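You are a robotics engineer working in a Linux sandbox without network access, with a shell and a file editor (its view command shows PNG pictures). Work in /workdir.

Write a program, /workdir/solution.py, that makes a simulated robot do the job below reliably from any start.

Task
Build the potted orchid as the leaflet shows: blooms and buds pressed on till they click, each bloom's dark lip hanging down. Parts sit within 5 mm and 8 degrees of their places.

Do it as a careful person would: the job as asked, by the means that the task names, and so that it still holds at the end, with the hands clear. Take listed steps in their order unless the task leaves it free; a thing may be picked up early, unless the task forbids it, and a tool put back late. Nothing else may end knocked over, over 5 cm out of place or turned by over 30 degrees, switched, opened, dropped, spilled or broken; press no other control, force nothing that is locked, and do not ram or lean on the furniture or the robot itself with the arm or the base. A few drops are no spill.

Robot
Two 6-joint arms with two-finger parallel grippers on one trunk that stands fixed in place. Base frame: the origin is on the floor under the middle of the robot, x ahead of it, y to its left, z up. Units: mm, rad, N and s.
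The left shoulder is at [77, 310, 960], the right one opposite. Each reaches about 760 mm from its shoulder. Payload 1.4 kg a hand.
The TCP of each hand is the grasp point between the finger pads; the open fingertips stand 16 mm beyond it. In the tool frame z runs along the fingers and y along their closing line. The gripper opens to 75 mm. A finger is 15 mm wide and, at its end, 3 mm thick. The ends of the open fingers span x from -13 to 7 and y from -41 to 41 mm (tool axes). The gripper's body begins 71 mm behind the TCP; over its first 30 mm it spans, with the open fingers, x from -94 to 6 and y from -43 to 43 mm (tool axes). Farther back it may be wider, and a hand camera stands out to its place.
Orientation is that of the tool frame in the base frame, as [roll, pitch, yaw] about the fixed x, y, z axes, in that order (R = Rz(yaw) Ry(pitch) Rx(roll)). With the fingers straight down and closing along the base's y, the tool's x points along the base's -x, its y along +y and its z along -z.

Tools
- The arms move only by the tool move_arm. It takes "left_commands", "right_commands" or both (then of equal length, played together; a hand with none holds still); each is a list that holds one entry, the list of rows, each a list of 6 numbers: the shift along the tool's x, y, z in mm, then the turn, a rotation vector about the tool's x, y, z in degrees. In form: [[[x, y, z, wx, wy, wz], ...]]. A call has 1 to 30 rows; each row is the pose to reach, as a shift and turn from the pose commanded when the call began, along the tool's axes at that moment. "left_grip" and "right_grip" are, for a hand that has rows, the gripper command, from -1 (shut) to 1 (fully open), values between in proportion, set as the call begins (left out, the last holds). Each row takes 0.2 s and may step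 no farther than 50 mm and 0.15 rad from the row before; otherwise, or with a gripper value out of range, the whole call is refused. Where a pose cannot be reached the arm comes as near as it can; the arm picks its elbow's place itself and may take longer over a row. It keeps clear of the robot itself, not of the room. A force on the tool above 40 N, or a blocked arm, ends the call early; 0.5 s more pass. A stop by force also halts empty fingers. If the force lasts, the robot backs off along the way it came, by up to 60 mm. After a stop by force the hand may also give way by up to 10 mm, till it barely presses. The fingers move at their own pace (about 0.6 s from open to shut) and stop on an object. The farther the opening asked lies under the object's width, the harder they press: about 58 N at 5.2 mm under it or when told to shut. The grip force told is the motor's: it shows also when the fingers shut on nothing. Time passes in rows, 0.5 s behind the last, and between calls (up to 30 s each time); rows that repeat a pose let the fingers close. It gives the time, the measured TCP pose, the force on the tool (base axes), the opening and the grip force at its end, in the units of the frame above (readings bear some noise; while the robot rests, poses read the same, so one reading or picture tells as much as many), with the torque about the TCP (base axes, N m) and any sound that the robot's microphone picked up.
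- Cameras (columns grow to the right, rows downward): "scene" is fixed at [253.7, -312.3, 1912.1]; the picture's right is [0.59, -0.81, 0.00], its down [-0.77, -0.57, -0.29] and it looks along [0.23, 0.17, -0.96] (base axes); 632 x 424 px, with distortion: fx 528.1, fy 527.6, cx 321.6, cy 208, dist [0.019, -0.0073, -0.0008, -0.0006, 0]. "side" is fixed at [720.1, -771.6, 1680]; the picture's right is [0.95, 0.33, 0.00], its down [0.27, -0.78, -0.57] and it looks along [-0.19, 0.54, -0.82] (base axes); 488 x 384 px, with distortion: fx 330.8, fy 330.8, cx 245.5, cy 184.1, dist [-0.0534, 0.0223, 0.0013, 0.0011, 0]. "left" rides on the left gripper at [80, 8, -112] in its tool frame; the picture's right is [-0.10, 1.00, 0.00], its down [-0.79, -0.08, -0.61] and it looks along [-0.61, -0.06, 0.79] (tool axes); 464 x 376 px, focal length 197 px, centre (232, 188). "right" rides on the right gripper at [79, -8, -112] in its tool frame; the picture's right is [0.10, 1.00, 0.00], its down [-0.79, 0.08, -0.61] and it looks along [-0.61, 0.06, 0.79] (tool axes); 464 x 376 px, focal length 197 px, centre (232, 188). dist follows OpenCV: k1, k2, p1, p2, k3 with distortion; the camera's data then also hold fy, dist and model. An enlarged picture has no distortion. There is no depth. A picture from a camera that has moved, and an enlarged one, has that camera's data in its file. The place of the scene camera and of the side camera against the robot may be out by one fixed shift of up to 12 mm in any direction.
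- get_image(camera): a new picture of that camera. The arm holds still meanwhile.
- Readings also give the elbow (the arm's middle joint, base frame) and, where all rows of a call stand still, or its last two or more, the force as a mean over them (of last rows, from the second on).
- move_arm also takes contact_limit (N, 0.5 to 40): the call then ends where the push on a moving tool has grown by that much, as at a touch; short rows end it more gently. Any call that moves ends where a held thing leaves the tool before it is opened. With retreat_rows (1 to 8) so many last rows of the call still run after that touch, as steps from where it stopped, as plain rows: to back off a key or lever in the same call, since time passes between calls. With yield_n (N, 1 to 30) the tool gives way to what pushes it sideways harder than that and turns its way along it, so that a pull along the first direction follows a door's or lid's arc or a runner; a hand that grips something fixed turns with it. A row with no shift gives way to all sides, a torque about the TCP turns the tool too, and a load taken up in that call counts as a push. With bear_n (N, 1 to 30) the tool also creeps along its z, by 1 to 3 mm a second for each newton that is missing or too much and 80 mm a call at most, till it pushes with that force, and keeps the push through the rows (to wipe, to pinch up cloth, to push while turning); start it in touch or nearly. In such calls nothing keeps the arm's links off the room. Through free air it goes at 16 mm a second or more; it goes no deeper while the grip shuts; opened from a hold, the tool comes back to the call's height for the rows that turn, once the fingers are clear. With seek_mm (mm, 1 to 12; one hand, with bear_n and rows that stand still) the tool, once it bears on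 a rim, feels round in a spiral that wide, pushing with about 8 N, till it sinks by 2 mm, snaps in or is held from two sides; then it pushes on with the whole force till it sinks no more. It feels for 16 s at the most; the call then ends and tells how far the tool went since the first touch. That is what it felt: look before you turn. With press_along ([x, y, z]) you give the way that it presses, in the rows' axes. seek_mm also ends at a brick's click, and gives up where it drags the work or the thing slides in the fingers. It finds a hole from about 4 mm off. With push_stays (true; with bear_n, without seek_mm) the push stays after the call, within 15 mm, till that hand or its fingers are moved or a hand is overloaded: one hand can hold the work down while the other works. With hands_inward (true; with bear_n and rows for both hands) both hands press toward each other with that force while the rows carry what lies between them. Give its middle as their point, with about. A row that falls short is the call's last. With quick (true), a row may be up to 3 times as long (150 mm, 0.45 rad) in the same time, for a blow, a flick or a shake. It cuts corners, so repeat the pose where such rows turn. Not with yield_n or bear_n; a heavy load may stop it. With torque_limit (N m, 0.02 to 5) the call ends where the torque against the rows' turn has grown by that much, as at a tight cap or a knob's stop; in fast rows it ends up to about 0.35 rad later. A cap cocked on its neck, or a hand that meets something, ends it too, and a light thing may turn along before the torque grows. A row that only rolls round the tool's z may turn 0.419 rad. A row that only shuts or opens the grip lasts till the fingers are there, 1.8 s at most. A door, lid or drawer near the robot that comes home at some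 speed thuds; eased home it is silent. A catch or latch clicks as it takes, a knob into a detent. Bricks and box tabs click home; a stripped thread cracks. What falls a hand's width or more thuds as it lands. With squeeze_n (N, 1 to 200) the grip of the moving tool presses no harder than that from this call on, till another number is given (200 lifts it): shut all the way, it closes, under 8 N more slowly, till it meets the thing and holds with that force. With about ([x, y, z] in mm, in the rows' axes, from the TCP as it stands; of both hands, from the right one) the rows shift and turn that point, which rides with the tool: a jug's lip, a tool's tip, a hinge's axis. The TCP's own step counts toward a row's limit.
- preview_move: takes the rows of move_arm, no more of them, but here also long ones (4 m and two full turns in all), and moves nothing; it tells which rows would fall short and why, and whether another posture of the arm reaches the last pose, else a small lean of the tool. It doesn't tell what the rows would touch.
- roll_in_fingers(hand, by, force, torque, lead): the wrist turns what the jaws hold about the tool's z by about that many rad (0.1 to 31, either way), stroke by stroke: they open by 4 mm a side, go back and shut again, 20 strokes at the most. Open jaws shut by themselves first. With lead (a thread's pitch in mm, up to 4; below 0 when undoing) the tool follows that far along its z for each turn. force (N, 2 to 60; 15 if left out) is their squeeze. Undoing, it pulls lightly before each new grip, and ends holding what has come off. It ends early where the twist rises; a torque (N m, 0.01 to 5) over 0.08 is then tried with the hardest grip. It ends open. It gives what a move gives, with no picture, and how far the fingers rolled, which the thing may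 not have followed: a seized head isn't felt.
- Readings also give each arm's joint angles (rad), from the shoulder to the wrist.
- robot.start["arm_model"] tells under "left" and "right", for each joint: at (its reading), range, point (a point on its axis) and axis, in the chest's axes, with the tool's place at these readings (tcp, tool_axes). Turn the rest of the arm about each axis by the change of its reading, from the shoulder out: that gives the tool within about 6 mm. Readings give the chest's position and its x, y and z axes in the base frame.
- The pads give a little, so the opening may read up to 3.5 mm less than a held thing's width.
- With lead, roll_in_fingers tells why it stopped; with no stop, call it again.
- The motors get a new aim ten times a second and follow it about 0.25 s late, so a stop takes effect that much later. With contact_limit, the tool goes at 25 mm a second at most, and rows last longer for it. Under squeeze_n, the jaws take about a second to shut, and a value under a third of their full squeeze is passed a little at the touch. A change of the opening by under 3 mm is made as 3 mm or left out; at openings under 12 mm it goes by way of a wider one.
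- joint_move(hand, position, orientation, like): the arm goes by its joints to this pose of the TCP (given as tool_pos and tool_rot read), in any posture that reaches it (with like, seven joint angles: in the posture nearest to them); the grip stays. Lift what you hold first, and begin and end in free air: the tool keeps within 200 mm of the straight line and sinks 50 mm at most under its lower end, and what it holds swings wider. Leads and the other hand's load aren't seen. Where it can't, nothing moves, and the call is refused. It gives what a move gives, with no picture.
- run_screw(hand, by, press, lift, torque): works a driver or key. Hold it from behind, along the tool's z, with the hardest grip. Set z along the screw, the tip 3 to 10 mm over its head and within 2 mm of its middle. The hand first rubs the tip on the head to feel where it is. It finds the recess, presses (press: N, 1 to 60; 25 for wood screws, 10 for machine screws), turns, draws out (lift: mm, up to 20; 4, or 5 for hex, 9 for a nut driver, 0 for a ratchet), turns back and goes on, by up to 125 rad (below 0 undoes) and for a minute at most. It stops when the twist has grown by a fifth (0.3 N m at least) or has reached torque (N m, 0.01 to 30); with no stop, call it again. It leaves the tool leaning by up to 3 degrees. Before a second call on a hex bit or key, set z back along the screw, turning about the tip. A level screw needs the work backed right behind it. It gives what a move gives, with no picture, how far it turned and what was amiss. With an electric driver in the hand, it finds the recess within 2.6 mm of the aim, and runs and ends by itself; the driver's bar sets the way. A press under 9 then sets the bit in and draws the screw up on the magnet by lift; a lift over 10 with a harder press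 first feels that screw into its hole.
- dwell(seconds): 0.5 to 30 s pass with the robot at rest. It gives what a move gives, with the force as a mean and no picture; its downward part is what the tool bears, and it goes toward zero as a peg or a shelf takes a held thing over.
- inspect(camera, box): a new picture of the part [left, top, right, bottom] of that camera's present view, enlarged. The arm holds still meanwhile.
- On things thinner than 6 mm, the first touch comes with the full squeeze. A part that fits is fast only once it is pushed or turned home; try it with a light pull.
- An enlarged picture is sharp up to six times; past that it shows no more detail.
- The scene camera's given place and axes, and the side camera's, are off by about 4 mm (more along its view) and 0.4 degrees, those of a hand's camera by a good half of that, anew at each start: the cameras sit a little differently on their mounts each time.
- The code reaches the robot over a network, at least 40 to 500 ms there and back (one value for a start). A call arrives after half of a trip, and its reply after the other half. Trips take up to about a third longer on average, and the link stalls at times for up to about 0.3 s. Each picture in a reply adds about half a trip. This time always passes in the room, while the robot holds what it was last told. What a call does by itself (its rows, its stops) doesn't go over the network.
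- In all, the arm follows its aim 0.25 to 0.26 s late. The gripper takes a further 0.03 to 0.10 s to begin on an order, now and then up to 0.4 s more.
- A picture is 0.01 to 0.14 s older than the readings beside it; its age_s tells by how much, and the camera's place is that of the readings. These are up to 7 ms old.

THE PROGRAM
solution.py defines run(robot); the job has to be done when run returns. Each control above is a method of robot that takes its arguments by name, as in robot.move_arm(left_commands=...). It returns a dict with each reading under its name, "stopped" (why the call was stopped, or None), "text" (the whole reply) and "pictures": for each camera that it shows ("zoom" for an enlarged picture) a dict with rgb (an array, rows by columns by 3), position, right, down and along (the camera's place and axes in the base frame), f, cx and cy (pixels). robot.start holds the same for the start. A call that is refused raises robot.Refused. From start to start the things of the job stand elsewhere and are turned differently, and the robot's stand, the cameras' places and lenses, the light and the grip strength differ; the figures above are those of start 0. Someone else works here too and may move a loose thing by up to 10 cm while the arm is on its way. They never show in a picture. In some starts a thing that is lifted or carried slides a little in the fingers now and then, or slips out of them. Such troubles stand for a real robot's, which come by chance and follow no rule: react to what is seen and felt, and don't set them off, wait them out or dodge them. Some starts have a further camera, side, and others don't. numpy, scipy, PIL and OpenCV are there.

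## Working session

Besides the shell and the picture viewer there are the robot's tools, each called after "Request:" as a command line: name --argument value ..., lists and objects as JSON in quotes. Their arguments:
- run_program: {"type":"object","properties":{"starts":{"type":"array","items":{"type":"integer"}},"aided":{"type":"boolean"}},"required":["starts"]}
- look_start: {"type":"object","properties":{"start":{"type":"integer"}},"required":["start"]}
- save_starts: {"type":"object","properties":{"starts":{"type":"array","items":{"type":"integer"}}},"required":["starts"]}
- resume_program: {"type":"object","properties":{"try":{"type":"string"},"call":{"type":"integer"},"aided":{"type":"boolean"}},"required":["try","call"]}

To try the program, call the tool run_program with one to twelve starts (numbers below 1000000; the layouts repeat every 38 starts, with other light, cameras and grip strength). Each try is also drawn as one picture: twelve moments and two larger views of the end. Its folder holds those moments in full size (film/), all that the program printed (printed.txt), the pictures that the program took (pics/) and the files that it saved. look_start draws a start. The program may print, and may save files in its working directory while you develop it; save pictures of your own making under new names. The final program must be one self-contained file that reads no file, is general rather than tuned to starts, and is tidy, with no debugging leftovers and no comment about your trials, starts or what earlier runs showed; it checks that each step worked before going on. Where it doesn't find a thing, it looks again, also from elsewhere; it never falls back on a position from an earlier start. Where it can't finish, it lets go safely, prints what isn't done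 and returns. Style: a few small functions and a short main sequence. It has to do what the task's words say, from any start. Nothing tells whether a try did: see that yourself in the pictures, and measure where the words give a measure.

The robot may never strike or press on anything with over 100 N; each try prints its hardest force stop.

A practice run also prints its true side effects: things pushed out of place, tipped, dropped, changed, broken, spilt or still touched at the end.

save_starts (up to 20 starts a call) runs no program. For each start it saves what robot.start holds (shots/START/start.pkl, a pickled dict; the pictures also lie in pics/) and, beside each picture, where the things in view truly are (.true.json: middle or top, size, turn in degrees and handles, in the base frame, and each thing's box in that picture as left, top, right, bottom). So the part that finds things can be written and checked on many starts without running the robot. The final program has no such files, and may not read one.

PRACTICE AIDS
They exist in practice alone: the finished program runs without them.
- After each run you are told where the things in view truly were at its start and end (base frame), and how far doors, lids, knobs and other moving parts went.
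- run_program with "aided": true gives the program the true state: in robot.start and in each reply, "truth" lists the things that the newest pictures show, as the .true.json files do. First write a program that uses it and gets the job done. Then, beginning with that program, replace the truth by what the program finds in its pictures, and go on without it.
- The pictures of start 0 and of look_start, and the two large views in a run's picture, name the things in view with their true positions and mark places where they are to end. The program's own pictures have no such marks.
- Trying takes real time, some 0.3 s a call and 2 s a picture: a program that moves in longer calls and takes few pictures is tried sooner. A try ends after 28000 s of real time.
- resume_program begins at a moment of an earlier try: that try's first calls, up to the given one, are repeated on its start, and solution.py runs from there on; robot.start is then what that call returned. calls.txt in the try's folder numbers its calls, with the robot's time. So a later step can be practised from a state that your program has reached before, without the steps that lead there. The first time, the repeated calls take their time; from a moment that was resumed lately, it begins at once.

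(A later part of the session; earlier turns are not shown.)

```bash
cd /workdir; cat dev/src/e_arm.py dev/src/f_space.py
```

```text
# ---------------------------------------------------------------- the arms

PLAY = np.array([7, 20, 20, 13, 13, 12]) / 1000  # how far friction leaves each joint behind its aim
LEVER = np.array([500, 500, 400, 250, 200, 100])  # mm of travel for each radian of a joint
FULL_WIDTH = 75.0


def finger_balls():
    """Balls (x, y, z, radius) that hold the finger whose inner face is at y = 0."""
    balls = []
    for z, r in (13.5, 2), (10, 2.2), (6, 2.5), (2, 2.8), (-3, 3), (-9, 3.4), (-16, 4.5), (-25, 6.5), (-36, 9), (-50, 12), (-62, 14):
        low, high, inner = (np.interp(-z, -FINGER[:, 0], FINGER[:, i]) for i in (1, 2, 3))
        n = int((high - low - 2 * r) / (1.7 * r)) + 2
        balls += [(x, inner + r - 0.3, z, r + max(-z - 12, 0) / 15) for x in np.linspace(low + r, high - r, n)]
    return np.array(balls)


FINGER_BALLS = finger_balls()
BODY_BALLS = np.array([(x, y, -86, 21) for x in (-78, -54, -30, -6) for y in (-33, -11, 11, 33)]
                      + [(-44, 0, z, 38) for z in (-120, -150, -180)] + [(88, 0, -122, 27), (55, 0, -135, 22), (20, 0, -125, 22)])


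def hand_balls(widths):
    """For each opening, balls that hold the hand."""
    finger = FINGER_BALLS + np.multiply.outer(np.atleast_1d(widths), [[0, 0.5, 0, 0]])
    return np.concatenate([finger, finger * [1, -1, 1, 1], np.broadcast_to(BODY_BALLS, (len(finger), *BODY_BALLS.shape))], 1)


def carry(T, balls):
    """Balls moved by poses (n, 4, 4)."""
    points = apply(T, balls[..., :3])
    return np.concatenate([points, np.broadcast_to(balls[..., 3:], (*points.shape[:2], 1))], -1)


def between(A, B, share):
    """The pose that part of the way from A to B, on a straight line."""
    return A @ untwist(twist(inv(A) @ B) * share)


def thing_balls(model, T, radius=2.0):
    points = apply(T, model.skin(5))
    return np.c_[points, np.full(len(points), radius)]


class Trouble(Exception):
    """A step that didn't go as planned."""


class Arm:
    """One arm with its camera. Its poses and joint angles are the true ones, as far as they are calibrated."""

    def __init__(self, robot, side):
        self.robot, self.side = robot, side
        self.kin, self.nominal = Kinematics(robot.start, side), Kinematics(robot.start, side)
        self.offsets, self.backlash = np.zeros(6), 0.0
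        self.play, self.sag, self.way = PLAY.copy(), np.zeros(6), np.zeros(6)
        self.held, self.heard = None, ""
        self.update(robot.start)
        self.goal, self.command = self.read, self.nominal.forward(self.read)
        self.mount = self.given_mount = inv(self.command) @ camera_of(robot.start["pictures"][side])

    def update(self, reply):
        T = self.nominal.forward(np.array(reply[self.side + "_joint angles"])[Kinematics.JOINTS])
        self.read = self.nominal.inverse(pose(T[:3, :3], reply[self.side + "_tool_pos"]))[0][0]
        self.width = reply[self.side + "_width"]
        self.heard += "".join(line for line in reply["text"].splitlines() if "heard" in line)

    @property
    def q(self):
        return self.read + self.offsets + self.backlash * self.way * np.eye(6)[0]

    @property
    def T(self):
        return self.kin.forward(self.q)

    @property
    def aim(self):
        return self.kin.forward(self.goal + self.offsets)

    @property
    def eye(self):
        return self.T @ self.mount

    @property
    def load(self):
        return self.held and thing_balls(self.held.model, self.held.local)

    def joints(self, T):
        qs, margin = self.kin.inverse(T)
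        if margin.min() < 0.005:
            raise Trouble(f"a place is beyond the {self.side} arm's reach")
        return qs if T.ndim == 3 else qs[0]

    def balls(self, qs, width=None, load=None):
        """Balls (n, k, 4) that hold the hand, the links and a load (balls in the tool frame)."""
        T, p, _ = self.kin.chain(qs)
        links = [p[:, a] + (p[:, a + 1] - p[:, a]) * s for a, shares in ((1, (0.6, 0.8)), (2, np.arange(6) / 6), (3, (0, 0.5, 1))) for s in shares]
        links = np.concatenate([np.stack(links, 1), np.full((len(T), len(links), 1), 45.0)], -1)
        hand = carry(T, hand_balls(self.width if width is None else width))
        return np.concatenate([hand, links] + ([] if load is None else [carry(T, load)]), 1)

    def send(self, poses, **options):
        """Command poses, in as many rows and calls as that takes."""
        rows = []
        for T in poses:
            last = rows[-1] if rows else self.command
            n = int(max(np.array(gap(last, T)) / (46, 8))) + 1
            rows += [between(last, T, (i + 1) / n) for i in range(n)]
        for chunk in np.array_split(np.array(rows), -(-len(rows) // 30)):
            steps = [(twist(inv(self.command) @ T) * np.repeat([1, 180 / np.pi], 3)).tolist() for T in chunk]
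            reply = self.robot.move_arm(**{self.side + "_commands": [steps]}, **options)
            self.update(reply)
            self.command = chunk[-1]
            if reply["stopped"]:
                self.goal, self.command, self.way = self.read, self.nominal.forward(self.read), np.zeros(6)
                raise Trouble(f"the {self.side} arm was stopped: {reply['stopped']}")

    def follow(self, path, learn=0.0, **options):
        """Drive through joint angles, aiming past each by what friction holds back; learn from where the arm ends."""
        aims = []
        for q in path - self.offsets:
            way = np.where(np.abs(q - self.goal) > 2e-4, np.sign(q - self.goal), self.way)
            if not aims and (way != self.way).any():
                aims.append(self.goal + self.sag + self.play * way)
            self.way, self.goal = way, q
            aims.append(q + self.sag + self.play * way - self.backlash * way * np.eye(6)[0])
        self.send(self.nominal.chain(aims + aims[-1:])[0], **options)
        miss = np.clip(path[-1] - self.q, -0.02, 0.02)
        self.sag = np.clip(self.sag + learn * miss, -0.04, 0.04)
        self.play = np.clip(self.play + min(learn, 0.15) * miss * self.way, 0.3 * PLAY, 2 * PLAY)

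    def line(self, A, B, step):
        """Joint angles that lead straight from one pose to another."""
        n = int(max(np.array(gap(A, B)) / (step, step / 2))) + 1
        return self.joints(np.array([between(A, B, (i + 1) / n) for i in range(n)]))

    def straight(self, T, step=4.0, learn=0.0):
        self.follow(self.line(self.aim, T, step), learn)

    def approach(self, T, back, tolerance, point, tries=4):
        """Come to a pose from a short way back, again and again until a point of the tool is that near across the way."""
        start, way = shift(*back) @ T, unit(back)
        path = self.line(start, T, 3.0)
        short = path[-1] - self.joints(start)
        path = path - np.outer(np.linspace(1, 0, len(path)), np.sign(short) * np.maximum(0.008 - np.abs(short), 0))
        for attempt in range(tries):
            self.follow(np.r_[self.line(self.aim, self.kin.forward(path[0]), 8.0), path], 0.7 if attempt < 2 else 0.4)
            miss = apply(self.T, point) - apply(T, point)
            if np.linalg.norm(miss - way * (miss @ way) * 0.7) < tolerance:
                return

    def wiggle(self, T, way, radius, turns):
        """Go to a pose in small circles round the way there, which frees a part that catches on the edge of its hole."""
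        n, start, across = 9 * turns, self.aim, frame(way, np.array([0.31, 0.57, 0.76]))
        i = np.arange(1, n + 1)
        circle = np.minimum(radius, 0.5 * np.minimum(i, n - i)) * np.exp(2j * np.pi * i / 9)
        sideways = apply(across, np.c_[circle.real, circle.imag, 0 * i])
        self.follow(self.joints(np.array([shift(*v) @ between(start, T, k / n) for v, k in zip(sideways, i)])))

    def grip(self, width, force=200):
        """Open or shut the fingers, pressing no harder than that."""
        options = {self.side + "_grip": float(np.clip(2 * width / FULL_WIDTH - 1, -1, 1)), "squeeze_n": force}
        self.send([self.command], **options)
        for _ in range(6):
            before = self.width
            if width and abs(before - width) < 1.5:
                return
            self.send([self.command])
            if abs(self.width - before) < 0.3:
                return

    def take(self, thing):
        self.held = thing
        thing.attach(self)

    def let_go(self, opening, parent=None):
        self.held.attach(parent)
        self.held = None
        self.grip(opening)


# ---------------------------------------------------------------- keeping clear

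ROBOT_BOXES = [((-300, -440, 0), (178, 440, 855)), ((-90, -50, 0), (20, 50, 1800)), ((-300, 500, 0), (215, 1000, 920)),
               ((0, 240, 0), (120, 360, 1010)), ((0, -360, 0), (120, -240, 1010))]
ROOM = 14.0  # mm kept free around an arm that travels


def box_distance(points, low, high):
    out = np.maximum(np.asarray(low) - points, points - np.asarray(high))
    return np.linalg.norm(np.maximum(out, 0), axis=-1) + np.minimum(out.max(-1), 0)


class Space:
    """The table, the robot's stand, some things and perhaps the balls of another arm, as obstacles."""

    def __init__(self, table, things, balls=None, margin=0.0):
        self.table, self.margin = table, margin
        self.boxes = [(np.eye(4), *corners) for corners in ROBOT_BOXES + [((*table[0], 0), (*table[1], TABLE))]]
        self.flat = [(inv(t.T), t.model.vertices.min(0), t.model.vertices.max(0)) for t in things if t.kind in FIXTURES]
        self.trees = [(cKDTree(np.concatenate([np.zeros((1, 3))] + [t.skin for t in things if t.kind not in FIXTURES + ("leaflet",)])), 0)]
        self.trees += [(cKDTree(t.skin), 15) for t in things if t.kind == "leaflet"]
        if balls is not None:
            self.trees += [(cKDTree(balls[balls[:, 3] > 30, :3]), 50), (cKDTree(balls[:, :3]), 30)]

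    def clearance(self, balls, enough=25.0, furniture=True):
        """For sets of balls (n, k, 4), the least gap of each to the obstacles, counted up to a limit."""
        points, radii = balls[..., :3].reshape(-1, 3), balls[..., 3].ravel() + self.margin
        gaps = np.full(len(points), float(enough))
        for boxes, near in (self.boxes[-1:] + self.flat, points[:, 2] - radii < TABLE + 20 + enough), (self.boxes[:-1], points[:, 0] - radii < 215 + enough):
            for T, low, high in boxes if furniture else ():
                gaps[near] = np.minimum(gaps[near], box_distance(apply(T, points[near]), low, high) - radii[near])
        for small in radii < 10, radii >= 10:
            for tree, thick in self.trees if small.any() else ():
                distance = tree.query(points[small], distance_upper_bound=radii[small].max() + thick + enough)[0]
                gaps[small] = np.minimum(gaps[small], distance - radii[small] - thick)
        return gaps.reshape(balls.shape[:2]).min(1)

    def room(self, arm, poses, width, load=None, enough=ROOM):
        """For tool poses: the clearance of the arm, or a number far below zero where it can't reach."""
        qs, margin = arm.kin.inverse(poses)
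        gaps = np.full(len(qs), -99.0)
        reached = np.flatnonzero(margin > 0.045)
        for part in np.array_split(reached, len(reached) // 400 + 1) if len(reached) else ():
            gaps[part] = self.clearance(arm.balls(qs[part], np.broadcast_to(width, len(qs))[part], load), enough)
        return gaps


def travel(a, b):
    return np.linalg.norm((a - b) * LEVER, axis=-1)


def waypoints(arm, ends, n=500):
    """Joint angles to try on the way: behind and above its ends at first, then farther and farther afield."""
    rng = np.random.default_rng(0)
    near = [shift(z=up) @ T @ shift(z=-back) for up, back in ((0, 50), (50, 0), (70, 70), (0, 120), (150, 0)) for T in arm.kin.chain(ends)[0]]
    qs, margin = arm.kin.inverse(np.array(near))
    mixed = ends[0] + rng.uniform(-0.3, 1.3, (n, 6)).clip(0, 1) * (ends[1] - ends[0])
    spread = np.linspace(0.2, 0.7, n)[:, None]
    far = (mixed + spread * (rng.normal(size=(n, 6)) - np.eye(6)[1])).clip(*(arm.kin.range + [0.08, -0.08]).T)
    return np.r_[qs[margin > 0.06], far]


def find_route(arm, space, goal, overhang):
    """Joint angles between which the arm can travel in straight joint moves, or None. A tree of ways grows from either end.

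    What the hand carries keeps over the table, but for that overhang.
    """
    start, load = arm.q, arm.load
    ends = np.array([start, goal])
    at_ends = space.clearance(arm.balls(ends, load=load))

    def inland(qs):
        return inside(space.table, arm.kin.chain(qs)[0][:, :3, 3]) if arm.held else np.zeros(len(qs))

    shore = min(*inland(ends), 80) - overhang

    def advance(a, b):
        """b if the way there is free, else a place short of the obstacle."""
        qs = np.linspace(a, b, int(travel(a, b) / 12) + 2)
        need = np.minimum(ROOM, (at_ends - 1.5 + 0.08 * travel(qs[:, None], ends)).min(1))
        for i in range(0, len(qs), 16):
            part = np.s_[i:i + 16]
            blocked = (space.clearance(arm.balls(qs[part], load=load), ROOM) < need[part]) | (inland(qs[part]) < shore)
            if blocked.any():
                return qs[max(i + blocked.argmax() - 4, 0)]
        return b

    def extend(tree, target):
        way = min(tree, key=lambda way: travel(way[-1], target))
        tree.append(way + [advance(way[-1], target)])
        return tree[-1]

    def shorten(route):
        k = next(k for k in range(len(route) - 1, 0, -1) if k == 1 or advance(route[0], route[k]) is route[k])
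        return [route[0]] + (shorten(route[k:]) if k < len(route) - 1 else [route[k]])

    if advance(start, goal) is goal:
        return ends
    trees = [[start]], [[goal]]
    for i, target in enumerate(waypoints(arm, ends) if at_ends.min() > -8 else ()):
        one = extend(trees[i % 2], target)
        two = extend(trees[1 - i % 2], one[-1])
        if two[-1] is one[-1]:
            route = (one + two[-2::-1])[::1 - 2 * (i % 2)]
            for _ in range(2):
                route = shorten([q for a, b in zip(route, route[1:]) for q in np.linspace(a, b, 3, endpoint=False)] + route[-1:])[::-1]
            return np.array(route)
    return None


def paced(route, step=42.0):
    """Joint angles along a route that start and end gently and slow down at its corners."""
    rows = []
    for a, b in zip(route, route[1:]):
        t = np.linspace(0, 1, int(travel(a, b) / step) + 3)[1:]
        rows.append(a + np.outer(0.3 * t + 0.7 * t * t * (3 - 2 * t), b - a))
    return np.concatenate(rows)
```

```bash
cd /workdir; cat dev/src/g_cell.py dev/src/h_plan.py
```

```text
# ---------------------------------------------------------------- the robot among the things

PARKS = np.array([(-0.6, -0.9, 2.3, 1.1, 1.57, 0), (0.25, -0.9, 2.3, 1.1, 1.57, 0)])
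DOWNWARD = np.array([turn(Z, yaw) @ turn(Y, -tilt) @ turn(Y, 180) @ turn(Z, roll)
                     for yaw in range(-120, 121, 15) for tilt in range(4, 110, 12) for roll in range(-90, 91, 30)])


class Cell:
    """Both arms, the cameras and what is known about the things."""

    def __init__(self, robot):
        self.robot, self.arms = robot, [Arm(robot, side) for side in SIDES]
        self.lenses = {name: robot.start["pictures"][name] for name in ("scene", *SIDES)}
        self.whites = {name: grey_of(picture["rgb"]) for name, picture in self.lenses.items()}
        self.scene, self.table, self.things = camera_of(self.lenses["scene"]), None, []
        self.stopovers = 0

    def all(self, kind):
        return [thing for thing in self.things if thing.kind == kind]

    @property
    def pot(self):
        return self.all("pot")[0]

    def other(self, arm):
        return self.arms[arm is self.arms[0]]

    def space(self, without=(), more=(), balls=None, margin=0.0):
        """The obstacles that no hand holds."""
        left_out = [arm.held for arm in self.arms] + list(without)
        return Space(self.table, [t for t in self.things if t not in left_out] + list(more), balls, margin)

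    def around(self, arm, margin=0.0, *coming):
        """The obstacles for an arm, among them the other arm where it is and at joint angles that it is going to have."""
        other = self.other(arm)
        return self.space(balls=np.concatenate(other.balls(np.array([other.q, *coming]), load=other.load)), margin=margin)

    def go(self, arm, q, margin=0.0, yields=True):
        """Travel to joint angles, around whatever is in the way; the other arm makes room if it may."""
        other = self.other(arm)
        yields = yields and travel(other.q, PARKS[0]) > 80
        if yields and Space(self.table, [], other.balls(other.q)[0]).clearance(arm.balls(q, load=arm.load), 60, False)[0] < 60:
            self.park(other)
        route = find_route(arm, self.around(arm, margin), q, 15)
        if route is None and yields:
            self.park(other)
        if route is None:
            route = find_route(arm, self.around(arm, margin), q, 300)
        if route is None:
            raise Trouble(f"the {arm.side} arm has no free way")
        arm.follow(paced(route), 0.2)

    def park(self, arm, which=0):
        if travel(arm.q, PARKS[which]) > 80:
            self.go(arm, PARKS[which], yields=False)

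    def photo(self, arm, point, radius):
        """An enlarged view of a point's surroundings, from an arm's camera or else from the scene camera."""
        name = arm.side if arm else "scene"
        lens, c = self.lenses[name], apply(inv(arm.eye if arm else self.scene), point)
        size = np.array(lens["rgb"].shape[1::-1])
        half = size / 2 * np.clip(2 * radius * lens["f"] / max(c[2], 1) / size[1], 1 / 6, 1)
        centre = np.clip(c[:2] / max(c[2], 1) * lens["f"] + [lens["cx"], lens["cy"]], half, size - half)
        picture = self.robot.inspect(camera=name, box=np.round(np.r_[centre - half, centre + half]).astype(int).tolist())["pictures"]["zoom"]
        if arm:
            arm.read = arm.nominal.inverse(camera_of(picture) @ inv(arm.given_mount))[0][0]
        view = View(picture, self.whites[name], arm.eye if arm else self.scene)
        view.doubt = view.doubt * (1 if arm else 2)
        for each in self.arms:
            view.cover_balls(each.balls(each.q)[0] + [0, 0, 0, 0.7 if each is arm else 3])
        if arm:
            view.hide(PALM, arm.T)
        return view

    def masked(self, view, thing):
        """A view with what other things hide of a thing left out."""
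        view = view.copy()
        for other in self.things:
            near = np.linalg.norm(np.cross(other.middle - thing.middle, unit(thing.middle - view.camera[:3, 3])))
            if other is not thing and other.kind not in ("leaflet", "pad", "board") and near < thing.model.radius + other.model.radius + 10:
                view.cover(other.skin, other.model.spacing)
        return view

    def estimate(self, thing, views, mm, degrees, T=None):
        T = thing.T if T is None else T
        return Estimate(thing.model, T, leeway(T, mm, degrees, thing.model.middle), [self.masked(view, thing) for view in views])

    def survey(self):
        """Look over the table with the scene camera, and add what isn't known yet."""
        height, width = self.lenses["scene"]["rgb"].shape[:2]
        boxes = [[round(k) for k in (i * width / 3, j * height / 3, (i + 1) * width / 3, (j + 1) * height / 3)] for j in range(3) for i in range(3)]
        view = View(mosaic([self.robot.inspect(camera="scene", box=b)["pictures"]["zoom"] for b in boxes]), self.whites["scene"], self.scene)
        for arm in self.arms:
            view.cover_balls(arm.balls(arm.q)[0] + [0, 0, 0, 8])
        if self.table is None:
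            self.table, self.things = find_table(view), [find_leaflet(view)]
        find_things(view, self.things, self.table)

    def viewpoints(self, arm, point, ahead, space, room=ROOM):
        """Joint angles from which an arm has a point at that place in its tool frame, and the lines of sight."""
        poses = shift(*point) @ DOWNWARD @ shift(*-np.asarray(ahead, float))
        qs, margin = arm.kin.inverse(poses)
        poses, qs = poses[margin > 0.1], qs[margin > 0.1]
        free = space.room(arm, poses, arm.width, arm.load, room) >= room
        return qs[free], unit(point - (poses[free] @ arm.mount)[:, :3, 3])


def solve_calibration(cell, sightings, fingers, seen):
    """The arms' errors and the pot's pose that best explain the pictures of the pot and of the fingers."""
    own_spread = np.r_[np.full(6, 0.04), 0.002, np.full(3, 1.6), np.full(3, 0.005), np.full(3, 2.0), np.full(3, 0.002)]
    spread = np.r_[own_spread, own_spread, 10, 10, 4, 0.003, 0.003, 0.03, 1, 1, 0.3, 0.001, 0.001, 0.005]

    def adopt(p):
        for arm, own in zip(cell.arms, p[:38].reshape(2, 19)):
            arm.offsets, arm.backlash, arm.mount = own[:6], own[6], arm.given_mount @ untwist(own[7:13])
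            foot = arm.kin.points[0]
            arm.kin.base = untwist(p[38:44]) @ shift(*foot) @ untwist(own[13:]) @ shift(*-foot)
        cell.pot.T = seen @ untwist(p[44:])

    def misses(p):
        adopt(p * spread)
        terms = [p]
        for arm in cell.arms:
            qs = [read + arm.offsets + arm.backlash * way * np.eye(6)[0] for read, way, _, _ in sightings[arm.side]]
            for T, (_, _, M, root) in zip(arm.kin.chain(qs)[0] if qs else (), sightings[arm.side]):
                terms.append(root @ twist(inv(T @ arm.mount @ M) @ cell.pot.T))
            terms += [root @ twist(inv(arm.mount @ M)) for M, root in fingers[arm.side]]
        return np.concatenate(terms)

    result = least_squares(misses, np.zeros(len(spread)), loss="soft_l1", f_scale=3, max_nfev=12)
    adopt(result.x * spread)
    return result


def in_camera(estimate):
    """An estimate's pose in its one camera's frame, and the root of its information matrix."""
    return inv(estimate.views[0].camera) @ estimate.T, np.linalg.cholesky(inv(estimate.covariance)).T


def sight_pot(cell, arm, doubt):
    view, pot = cell.photo(arm, apply(cell.pot.T, SOIL * Z), 65 + doubt), cell.pot
    view.doubt = np.array([0.5, 0.5, 0.5, 0.0015, 0.0015, 0.0015])
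    view = cell.masked(view, pot)
    T = slide(view, pot.model, pot.T, doubt, np.arange(-3, 4) * doubt / 30)
    found, = fit([Estimate(pot.model, T, leeway(T, 25, 6, SOIL * Z), [view])], (20, 14, 10, 6, 4, 3, 3))
    return [(arm.read, arm.way, *in_camera(found))] if found.share > 0.6 else []


def sight_fingers(cell, arm):
    """Pictures of an arm's own fingertips against a bare part of the table."""
    spots = box(cell.table[0, 0] + np.arange(100, 500, 40), np.linspace(cell.table[0, 1] + 70, cell.table[1, 1] - 70, 26), [TABLE])
    taken = cKDTree(np.concatenate([t.model.skin(12) @ t.T[:3, :3].T + t.T[:3, 3] for t in cell.things])[:, :2]).query(spots[:, :2])[0]
    spot = spots[np.argmax(np.minimum(taken, 120) - 0.1 * np.linalg.norm(spots - arm.kin.points[0], axis=1))]
    qs, _ = cell.viewpoints(arm, spot, -arm.mount[:3, 3] * 1.2, cell.around(arm), 40)
    cell.go(arm, qs[travel(qs, arm.q).argmin()])
    found = []
    for width in (60, 25):
        arm.grip(width)
        view = cell.photo(arm, apply(arm.T, -5 * Z), 0.45 * width + 15)
        view.rgb, view.doubt = view.rgb / np.percentile(view.rgb, 90, axis=(0, 1)).astype(np.float32), view.doubt / 4
        view.depth[:] = FAR
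        estimate, = fit([Estimate(gripper_model(arm.width), arm.T, leeway(arm.T, 4, 1), [view])], (24, 16, 10, 6, 4, 3))
        found += [in_camera(estimate)] if estimate.share > 0.6 else []
    return found


def calibrate(cell):
    """Find how far the arms and cameras are off their readings, by looking at the pot from many postures."""
    sightings, fingers, seen = {side: [] for side in SIDES}, {side: [] for side in SIDES}, cell.pot.T
    for arm in cell.arms:
        visited = [PARKS[0]]
        for i in range(14):
            known = len(sightings[arm.side])
            margin, ahead = (45, 240) if known < 3 else (15, (110, 200)[i % 2])
            qs, sights = cell.viewpoints(arm, apply(cell.pot.T, SOIL * Z), (15, 0, ahead), cell.around(arm, margin))
            qs = qs[sights[:, 2] < -0.55]
            if known < 8 and len(qs):
                novelty = np.linalg.norm((qs[:, None] - visited) * [3, 1.5, 1.5, 1.5, 1.5, 0.7], axis=2).min(1)
                visited.append(qs[novelty.argmax() if known else np.abs(qs[:, 3:] - [0, 1.57, 0]).sum(1).argmin()])
                cell.go(arm, visited[-1], margin)
                sightings[arm.side] += sight_pot(cell, arm, 70 if known < 2 else 40 if known < 4 else 12)
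                result = solve_calibration(cell, sightings, fingers, seen)
        if len(sightings[arm.side]) < 6:
            raise Trouble(f"the {arm.side} camera doesn't find the pot")
        fingers[arm.side] = sight_fingers(cell, arm)
        result = solve_calibration(cell, sightings, fingers, seen)
        cell.park(arm)
    return sightings, fingers, result


def take_stock(cell):
    """Fold the arms back and find everything."""
    for park in PARKS:
        for arm in cell.arms:
            arm.follow(paced([arm.q, park]), 0.2)
        cell.survey()
        if all(len(cell.all(kind)) == n for kind, n in COUNTS.items()):
            break
    for arm in cell.arms:
        cell.park(arm)


# ---------------------------------------------------------------- where the parts belong

class Seat:
    """A part's pose in the part that takes it. It goes in by depth against that part's z; the hand may leave it short by slack."""

    def __init__(self, kind, base, T, depth, slack):
        self.kind, self.base, self.T, self.depth, self.slack = kind, base, T, depth, slack
        self.variants = np.array([T @ turn(Z, roll) for roll in range(0, 360, 20 if kind == "bud" else 360)])

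    def offset(self, thing, base):
        """How far a thing is out of this seat: across (mm), along (mm) and in angle (degrees)."""
        T = inv(base.T) @ thing.T
        miss = T[:3, 3] - self.T[:3, 3]
        return np.hypot(*miss[:2]), miss[2], angle(T[:3, 2], Z) if self.kind == "bud" else gap(T, self.T)[1]


def leaflet_steps():
    """The seats in the leaflet's order: long leaves, short leaves, then each spike with its blooms and its bud."""
    floor = shift(z=SOIL - SLOT_DEPTH)
    seats = [Seat(kind, "pot", floor @ turn(Z, heading) @ shift(out), SLOT_DEPTH, 14)
             for kind, heading, out in (("long leaf", 90, 34), ("long leaf", -90, 34), ("short leaf", 0, 28), ("short leaf", 180, 28))]
    for spike, y in ("tall spike", 14), ("short spike", -14):
        seats.append(Seat(spike, "pot", floor @ frame(-X, -Y, y * Y), SLOT_DEPTH, 3))
        seats += [Seat("bloom" if root else "bud", spike, shift(x, y, COLLAR), PEG_TIP - COLLAR, 4.2) for x, y, root in PEGS[spike]]
    return seats


SLOT_DEPTH = 35.0
SEATS = leaflet_steps()


def finished_plant(T):
    """All parts as they will stand when the pot is at T."""
    parts = [Thing("pot", T)]
    for seat in SEATS:
        parts.append(Thing(seat.kind, seat.T, next(part for part in parts if part.kind == seat.base)))
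    return parts


# ---------------------------------------------------------------- choosing grasps

BACK_OFF = 40.0  # mm from which the fingers come straight to a grasp
LIFT = 35.0 * Z
HOVER = 20.0  # mm short of its hole at which a part is first looked at


def grip_sites(kind):
    """Where the fingers can hold a thing: middle, closing direction, width, and how much less it is liked."""
    if kind == "bloom":
        return [((0, 0, 13.5), (np.cos(a), np.sin(a), 0), 44.5, 0) for a in np.radians(range(0, 180, 10))]
    if kind == "bud":
        rolled = [(np.sin(a), np.cos(a), 0) for a in np.radians([0, 15, -15, 30, -30])]
        return [((0, 0, z), y, width, cost + abs(y[0])) for y in rolled for z, width, cost in ((17, 15.4, 0), (7, 10, 0.3))]
    if "leaf" in kind:
        rib, normal, half = BLADES[kind]
        return ([((0, 0, 33), Y, 14, 0), ((0, 0, 31), X, 5, 0.3)] + [(rib[i], Y, 2 * half[i], 0.5) for i in (5, 6, 7)]
                + [(rib[i] + Y * side * (half[i] - 8), normal[i], 2.5, 0.4 + i / 20) for i in (3, 5, 7) for side in (1, -1)])
    stem, sites = STEMS[kind], [((0, 39, 0), X, 10, 0.5)]
    for i in range(8, 130, 6):
        across = np.cross(unit(stem[i + 1] - stem[i - 1]), Z)
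        sites += [(stem[i], across * np.cos(a) + Z * np.sin(a), 6, abs(i - 45) / 60 + abs(a)) for a in np.radians([0, 20, -20, 40, -40])]
    return sites


class Grasps:
    """Tool poses in a thing's frame that hold it, with the fingers' width, their opening before and after, and a cost."""

    def __init__(self, kind):
        rows = [(frame(y, X if abs(y[0]) < 0.9 else Z, c) @ turn(Z, a) @ turn(X, flip) @ shift(-1.5, 0, -depth), w, cost + (depth > 8) * 0.3)
                for c, y, w, cost in grip_sites(kind) for a in range(0, 360, 10) for flip in (90, -90) for depth in (11.5, 7)]
        T, width, cost = (np.array(v) for v in zip(*rows))
        tree, keep = cKDTree(MODELS[kind].skin(1.2)), np.arange(len(rows))
        for back, wider, least in (0, 1, -0.6), (0, 15, 2.5), (12, 15, 2.5), (25, 15, 2.5):
            balls = carry(T[keep] @ shift(z=-back), hand_balls(width[keep] + wider))
            clear = np.ones(len(keep), bool)
            for group in balls[0, :, 3] < 5, balls[0, :, 3] >= 5:
                part = balls[clear][:, group]
                clear[clear] = (tree.query(part[..., :3], distance_upper_bound=part[..., 3].max() + 3)[0] - part[..., 3]).min(1) > least
            keep = keep[clear]
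        self.T, self.width, self.cost = T[keep], width[keep], cost[keep]
        self.opening, self.release = self.width + 15, np.maximum(self.width + 9, 14)
        if kind == "bloom":
            self.cost += np.arccos(-self.T[:, 2, 2].clip(-1, 1))


grasps_of = functools.lru_cache(None)(Grasps)


def strain(arm, poses):
    """For tool poses: a cost for being near the end of the arm's reach, infinite beyond."""
    margin = arm.kin.inverse(poses)[1].reshape(poses.shape[:-2])
    return np.where(margin > 0.06, 4 * np.maximum(0.3 - margin, 0), np.inf)


def crowding(arm, space, poses, openings, away):
    """For tool poses from which the hand must be able to back off and to move by a vector: a cost, infinite where it can't."""
    cost, left = np.zeros(len(poses)), np.arange(len(poses))
    for move, back, least in (0 * away, 0, 0.3), (0 * away, BACK_OFF, 5), (away, 0, 2), (0 * away, 18, 1.5), (away / 2, 0, 1):
        if len(left):
            room = space.room(arm, shift(*move) @ poses[left] @ shift(z=-back), openings[left], enough=least + 4)
            cost[left] += np.where(room > least, (least + 4 - room) / 8, np.inf)
            left = left[room > least]
    return cost


def rank(arm, space, cost, stations, wanted=1):
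    """Costs of options that each take the hand to some stations (poses, openings, way out), the cheapest few at least."""
    cost = cost + sum(strain(arm, poses) for poses, _, _ in stations)
    order, total = np.argsort(cost, kind="stable")[:np.isfinite(cost).sum()], np.full(len(cost), np.inf)
    for i in range(0, len(order), 100):
        part = order[i:i + 100]
        if (total < cost[part[0]] + 0.4).sum() >= wanted:
            break
        total[part] = cost[part]
        for poses, openings, away in stations:
            part = part[np.isfinite(total[part])]
            total[part] += crowding(arm, space, poses[part], np.broadcast_to(openings, len(cost))[part], away)
    return total


class Goal:
    """Poses, any of which will do, at which the hand is to leave a thing, and the way from which it comes there."""

    def __init__(self, poses, away):
        self.poses, self.away = np.reshape(poses, (-1, 4, 4)), away


def seat_goal(seat, base):
    short = seat.slack / 2
    return Goal(base.T @ shift(z=short) @ seat.variants, base.T[:3, 2] * (seat.depth - short + HOVER))


def rank_grasps(arm, space, kind, start=None, goal=None, wanted=1):
    """For each grasp, the cost of taking a thing at one pose and of leaving it at a goal; either may be left out."""
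    grasps, n = grasps_of(kind), len(goal.poses) if goal else 1
    k = np.tile(np.arange(len(grasps.T)), n)
    stations = [] if start is None else [(start @ grasps.T[k], grasps.opening[k], LIFT)]
    stations += [((goal.poses[:, None] @ grasps.T).reshape(-1, 4, 4), grasps.release[k], goal.away)] if goal else []
    return rank(arm, space, grasps.cost[k], stations, wanted).reshape(n, -1).min(0)


def best_grasp(cell, thing, goal, arms=None):
    """Cost, arm and number of the best grasp that takes a thing to a goal."""
    space = cell.space(without=[thing])
    costs = [(rank_grasps(arm, space, thing.kind, thing.T, goal), arm) for arm in arms or cell.arms]
    return min(((cost.min(), arm, cost.argmin()) for cost, arm in costs), key=lambda option: option[0])


def resting_places(cell, thing, shunned, rng):
    """Poses in which a thing could be laid down clear of all else, of the boards and of some shunned points."""
    others = [t for t in cell.things if t is not thing and t.kind != "pad"]
    tree = cKDTree(np.concatenate([t.skin for t in others if t.kind != "leaflet"] + [shunned])[:, :2])
    paper = cKDTree(cell.all("leaflet")[0].skin)
    up, low, high = LAID[thing.kind], cell.table[0] + 40, (700, cell.table[1, 1] - 40)
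    poses = np.array([shift(*rng.uniform(low, high), 0) @ level(up, rng.uniform(0, 360)) @ shift(*-thing.model.middle) for _ in range(6000)])
    points = apply(poses, thing.model.skin(9))
    points[..., 2] += TABLE - points[..., 2].min()
    heights = ground(cell.things, points, 6) - ground(cell.things, points, -6)
    free = (inside(cell.table, points).min(1) > 25) & ((heights.max(1) == 0) | ("spike" in thing.kind))
    free[free] = tree.query(points[free][..., :2], distance_upper_bound=20)[0].min(1) > 18
    free[free] = paper.query(points[free], distance_upper_bound=50)[0].min(1) > 45
    return np.array([settle(thing.kind, T, cell.things) for T in poses[free][:1200]]).reshape(-1, 4, 4)


def handiness(arm, places, kind, costs, rng):
    """For resting poses of one tilt: how well an arm gets there with some of the grasps that have a finite cost (0: not at all)."""
    grasps, which = grasps_of(kind), np.flatnonzero(np.isfinite(costs))
    poses = places[0] @ grasps.T[which]
    balls = carry(poses, hand_balls(grasps.opening[which]))
    which = which[(balls[..., 2] - balls[..., 3]).min(1, initial=FAR) > apply(places[0], MODELS[kind].vertices)[:, 2].min() + 0.5]
    if not len(which):
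        return np.zeros(len(places))
    which = which[np.argsort(costs[which] + rng.exponential(0.7, len(which)))[:70]]
    return np.exp(-costs[which] - 2 * strain(arm, places[:, None] @ grasps.T[which])).sum(1)


def find_stopover(cell, thing, goal, shunned=np.zeros((0, 3)), future=()):
    """A place to lay a thing down, from which it can go on to a goal, or at least is easier to take. future: parts to come."""
    rng, kind = np.random.default_rng(cell.stopovers), thing.kind
    cell.stopovers += 1
    places = resting_places(cell, thing, np.concatenate([shunned] + [part.skin for part in future]), rng)
    if not len(places):
        raise Trouble(f"there is no room to lay down a {kind}")
    now, later = cell.space(without=[thing]), cell.space(without=[thing], more=future)
    there = sum(handiness(arm, places, kind, rank_grasps(arm, now, kind, start=thing.T, wanted=300), rng) for arm in cell.arms)
    handy = sum(handiness(arm, places, kind, grasps_of(kind).cost, rng) for arm in cell.arms)
    onward = sum(handiness(arm, places, kind, rank_grasps(arm, now, kind, goal=goal, wanted=300), rng) for arm in cell.arms) if goal else handy
    for aim, merit in (goal, onward), (None, handy):
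        score = np.minimum(there, 0.3) * np.sqrt(merit)
        for T in places[np.argsort(-score)[:min(15, (score > 0).sum())]]:
            if (np.isfinite(best_grasp(cell, thing, Goal(T, LIFT))[0])
                    and any(np.isfinite(rank_grasps(arm, later, kind, T, aim).min()) for arm in cell.arms)):
                return T
    raise Trouble(f"no hand gets hold of a {kind}")


def pinch_poses():
    """Tool poses, in a seated bloom's frame, with one finger before its face and one behind the peg; and their costs."""
    rows = [(frame(Z, X, 19 * Z) @ turn(Z, heading) @ turn(X, 90 + tilt) @ shift(0, -11, tilt / 5 - 9) @ turn(Z, flip) @ shift(-1.5), tilt / 8)
            for heading in range(0, 360, 5) for flip in (0, 180) for tilt in (0, 5, 10)]
    return (np.array(v) for v in zip(*rows))


PINCHES, PINCH_COSTS = pinch_poses()


def rank_pinches(cell, arm, thing, T):
    """Poses for pinching a bloom or bud onto its peg, where it will sit at T; the opening for it, and their costs."""
    height = thing.model.vertices[:, 2].max()
    poses, width = T @ shift(z=(height - 21) / 2) @ PINCHES, height + COLLAR + 3
    shut = Space(cell.table, [t for t in cell.things if t.parent and t is not thing]).clearance(carry(poses, hand_balls(width + 1)), 1)
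    cost = PINCH_COSTS + np.where(shut > -1.2, np.maximum(-shut, 0), np.inf)
    return poses, width + 22, rank(arm, cell.space(), cost, [(poses, width + 22, 0 * Z)])
```

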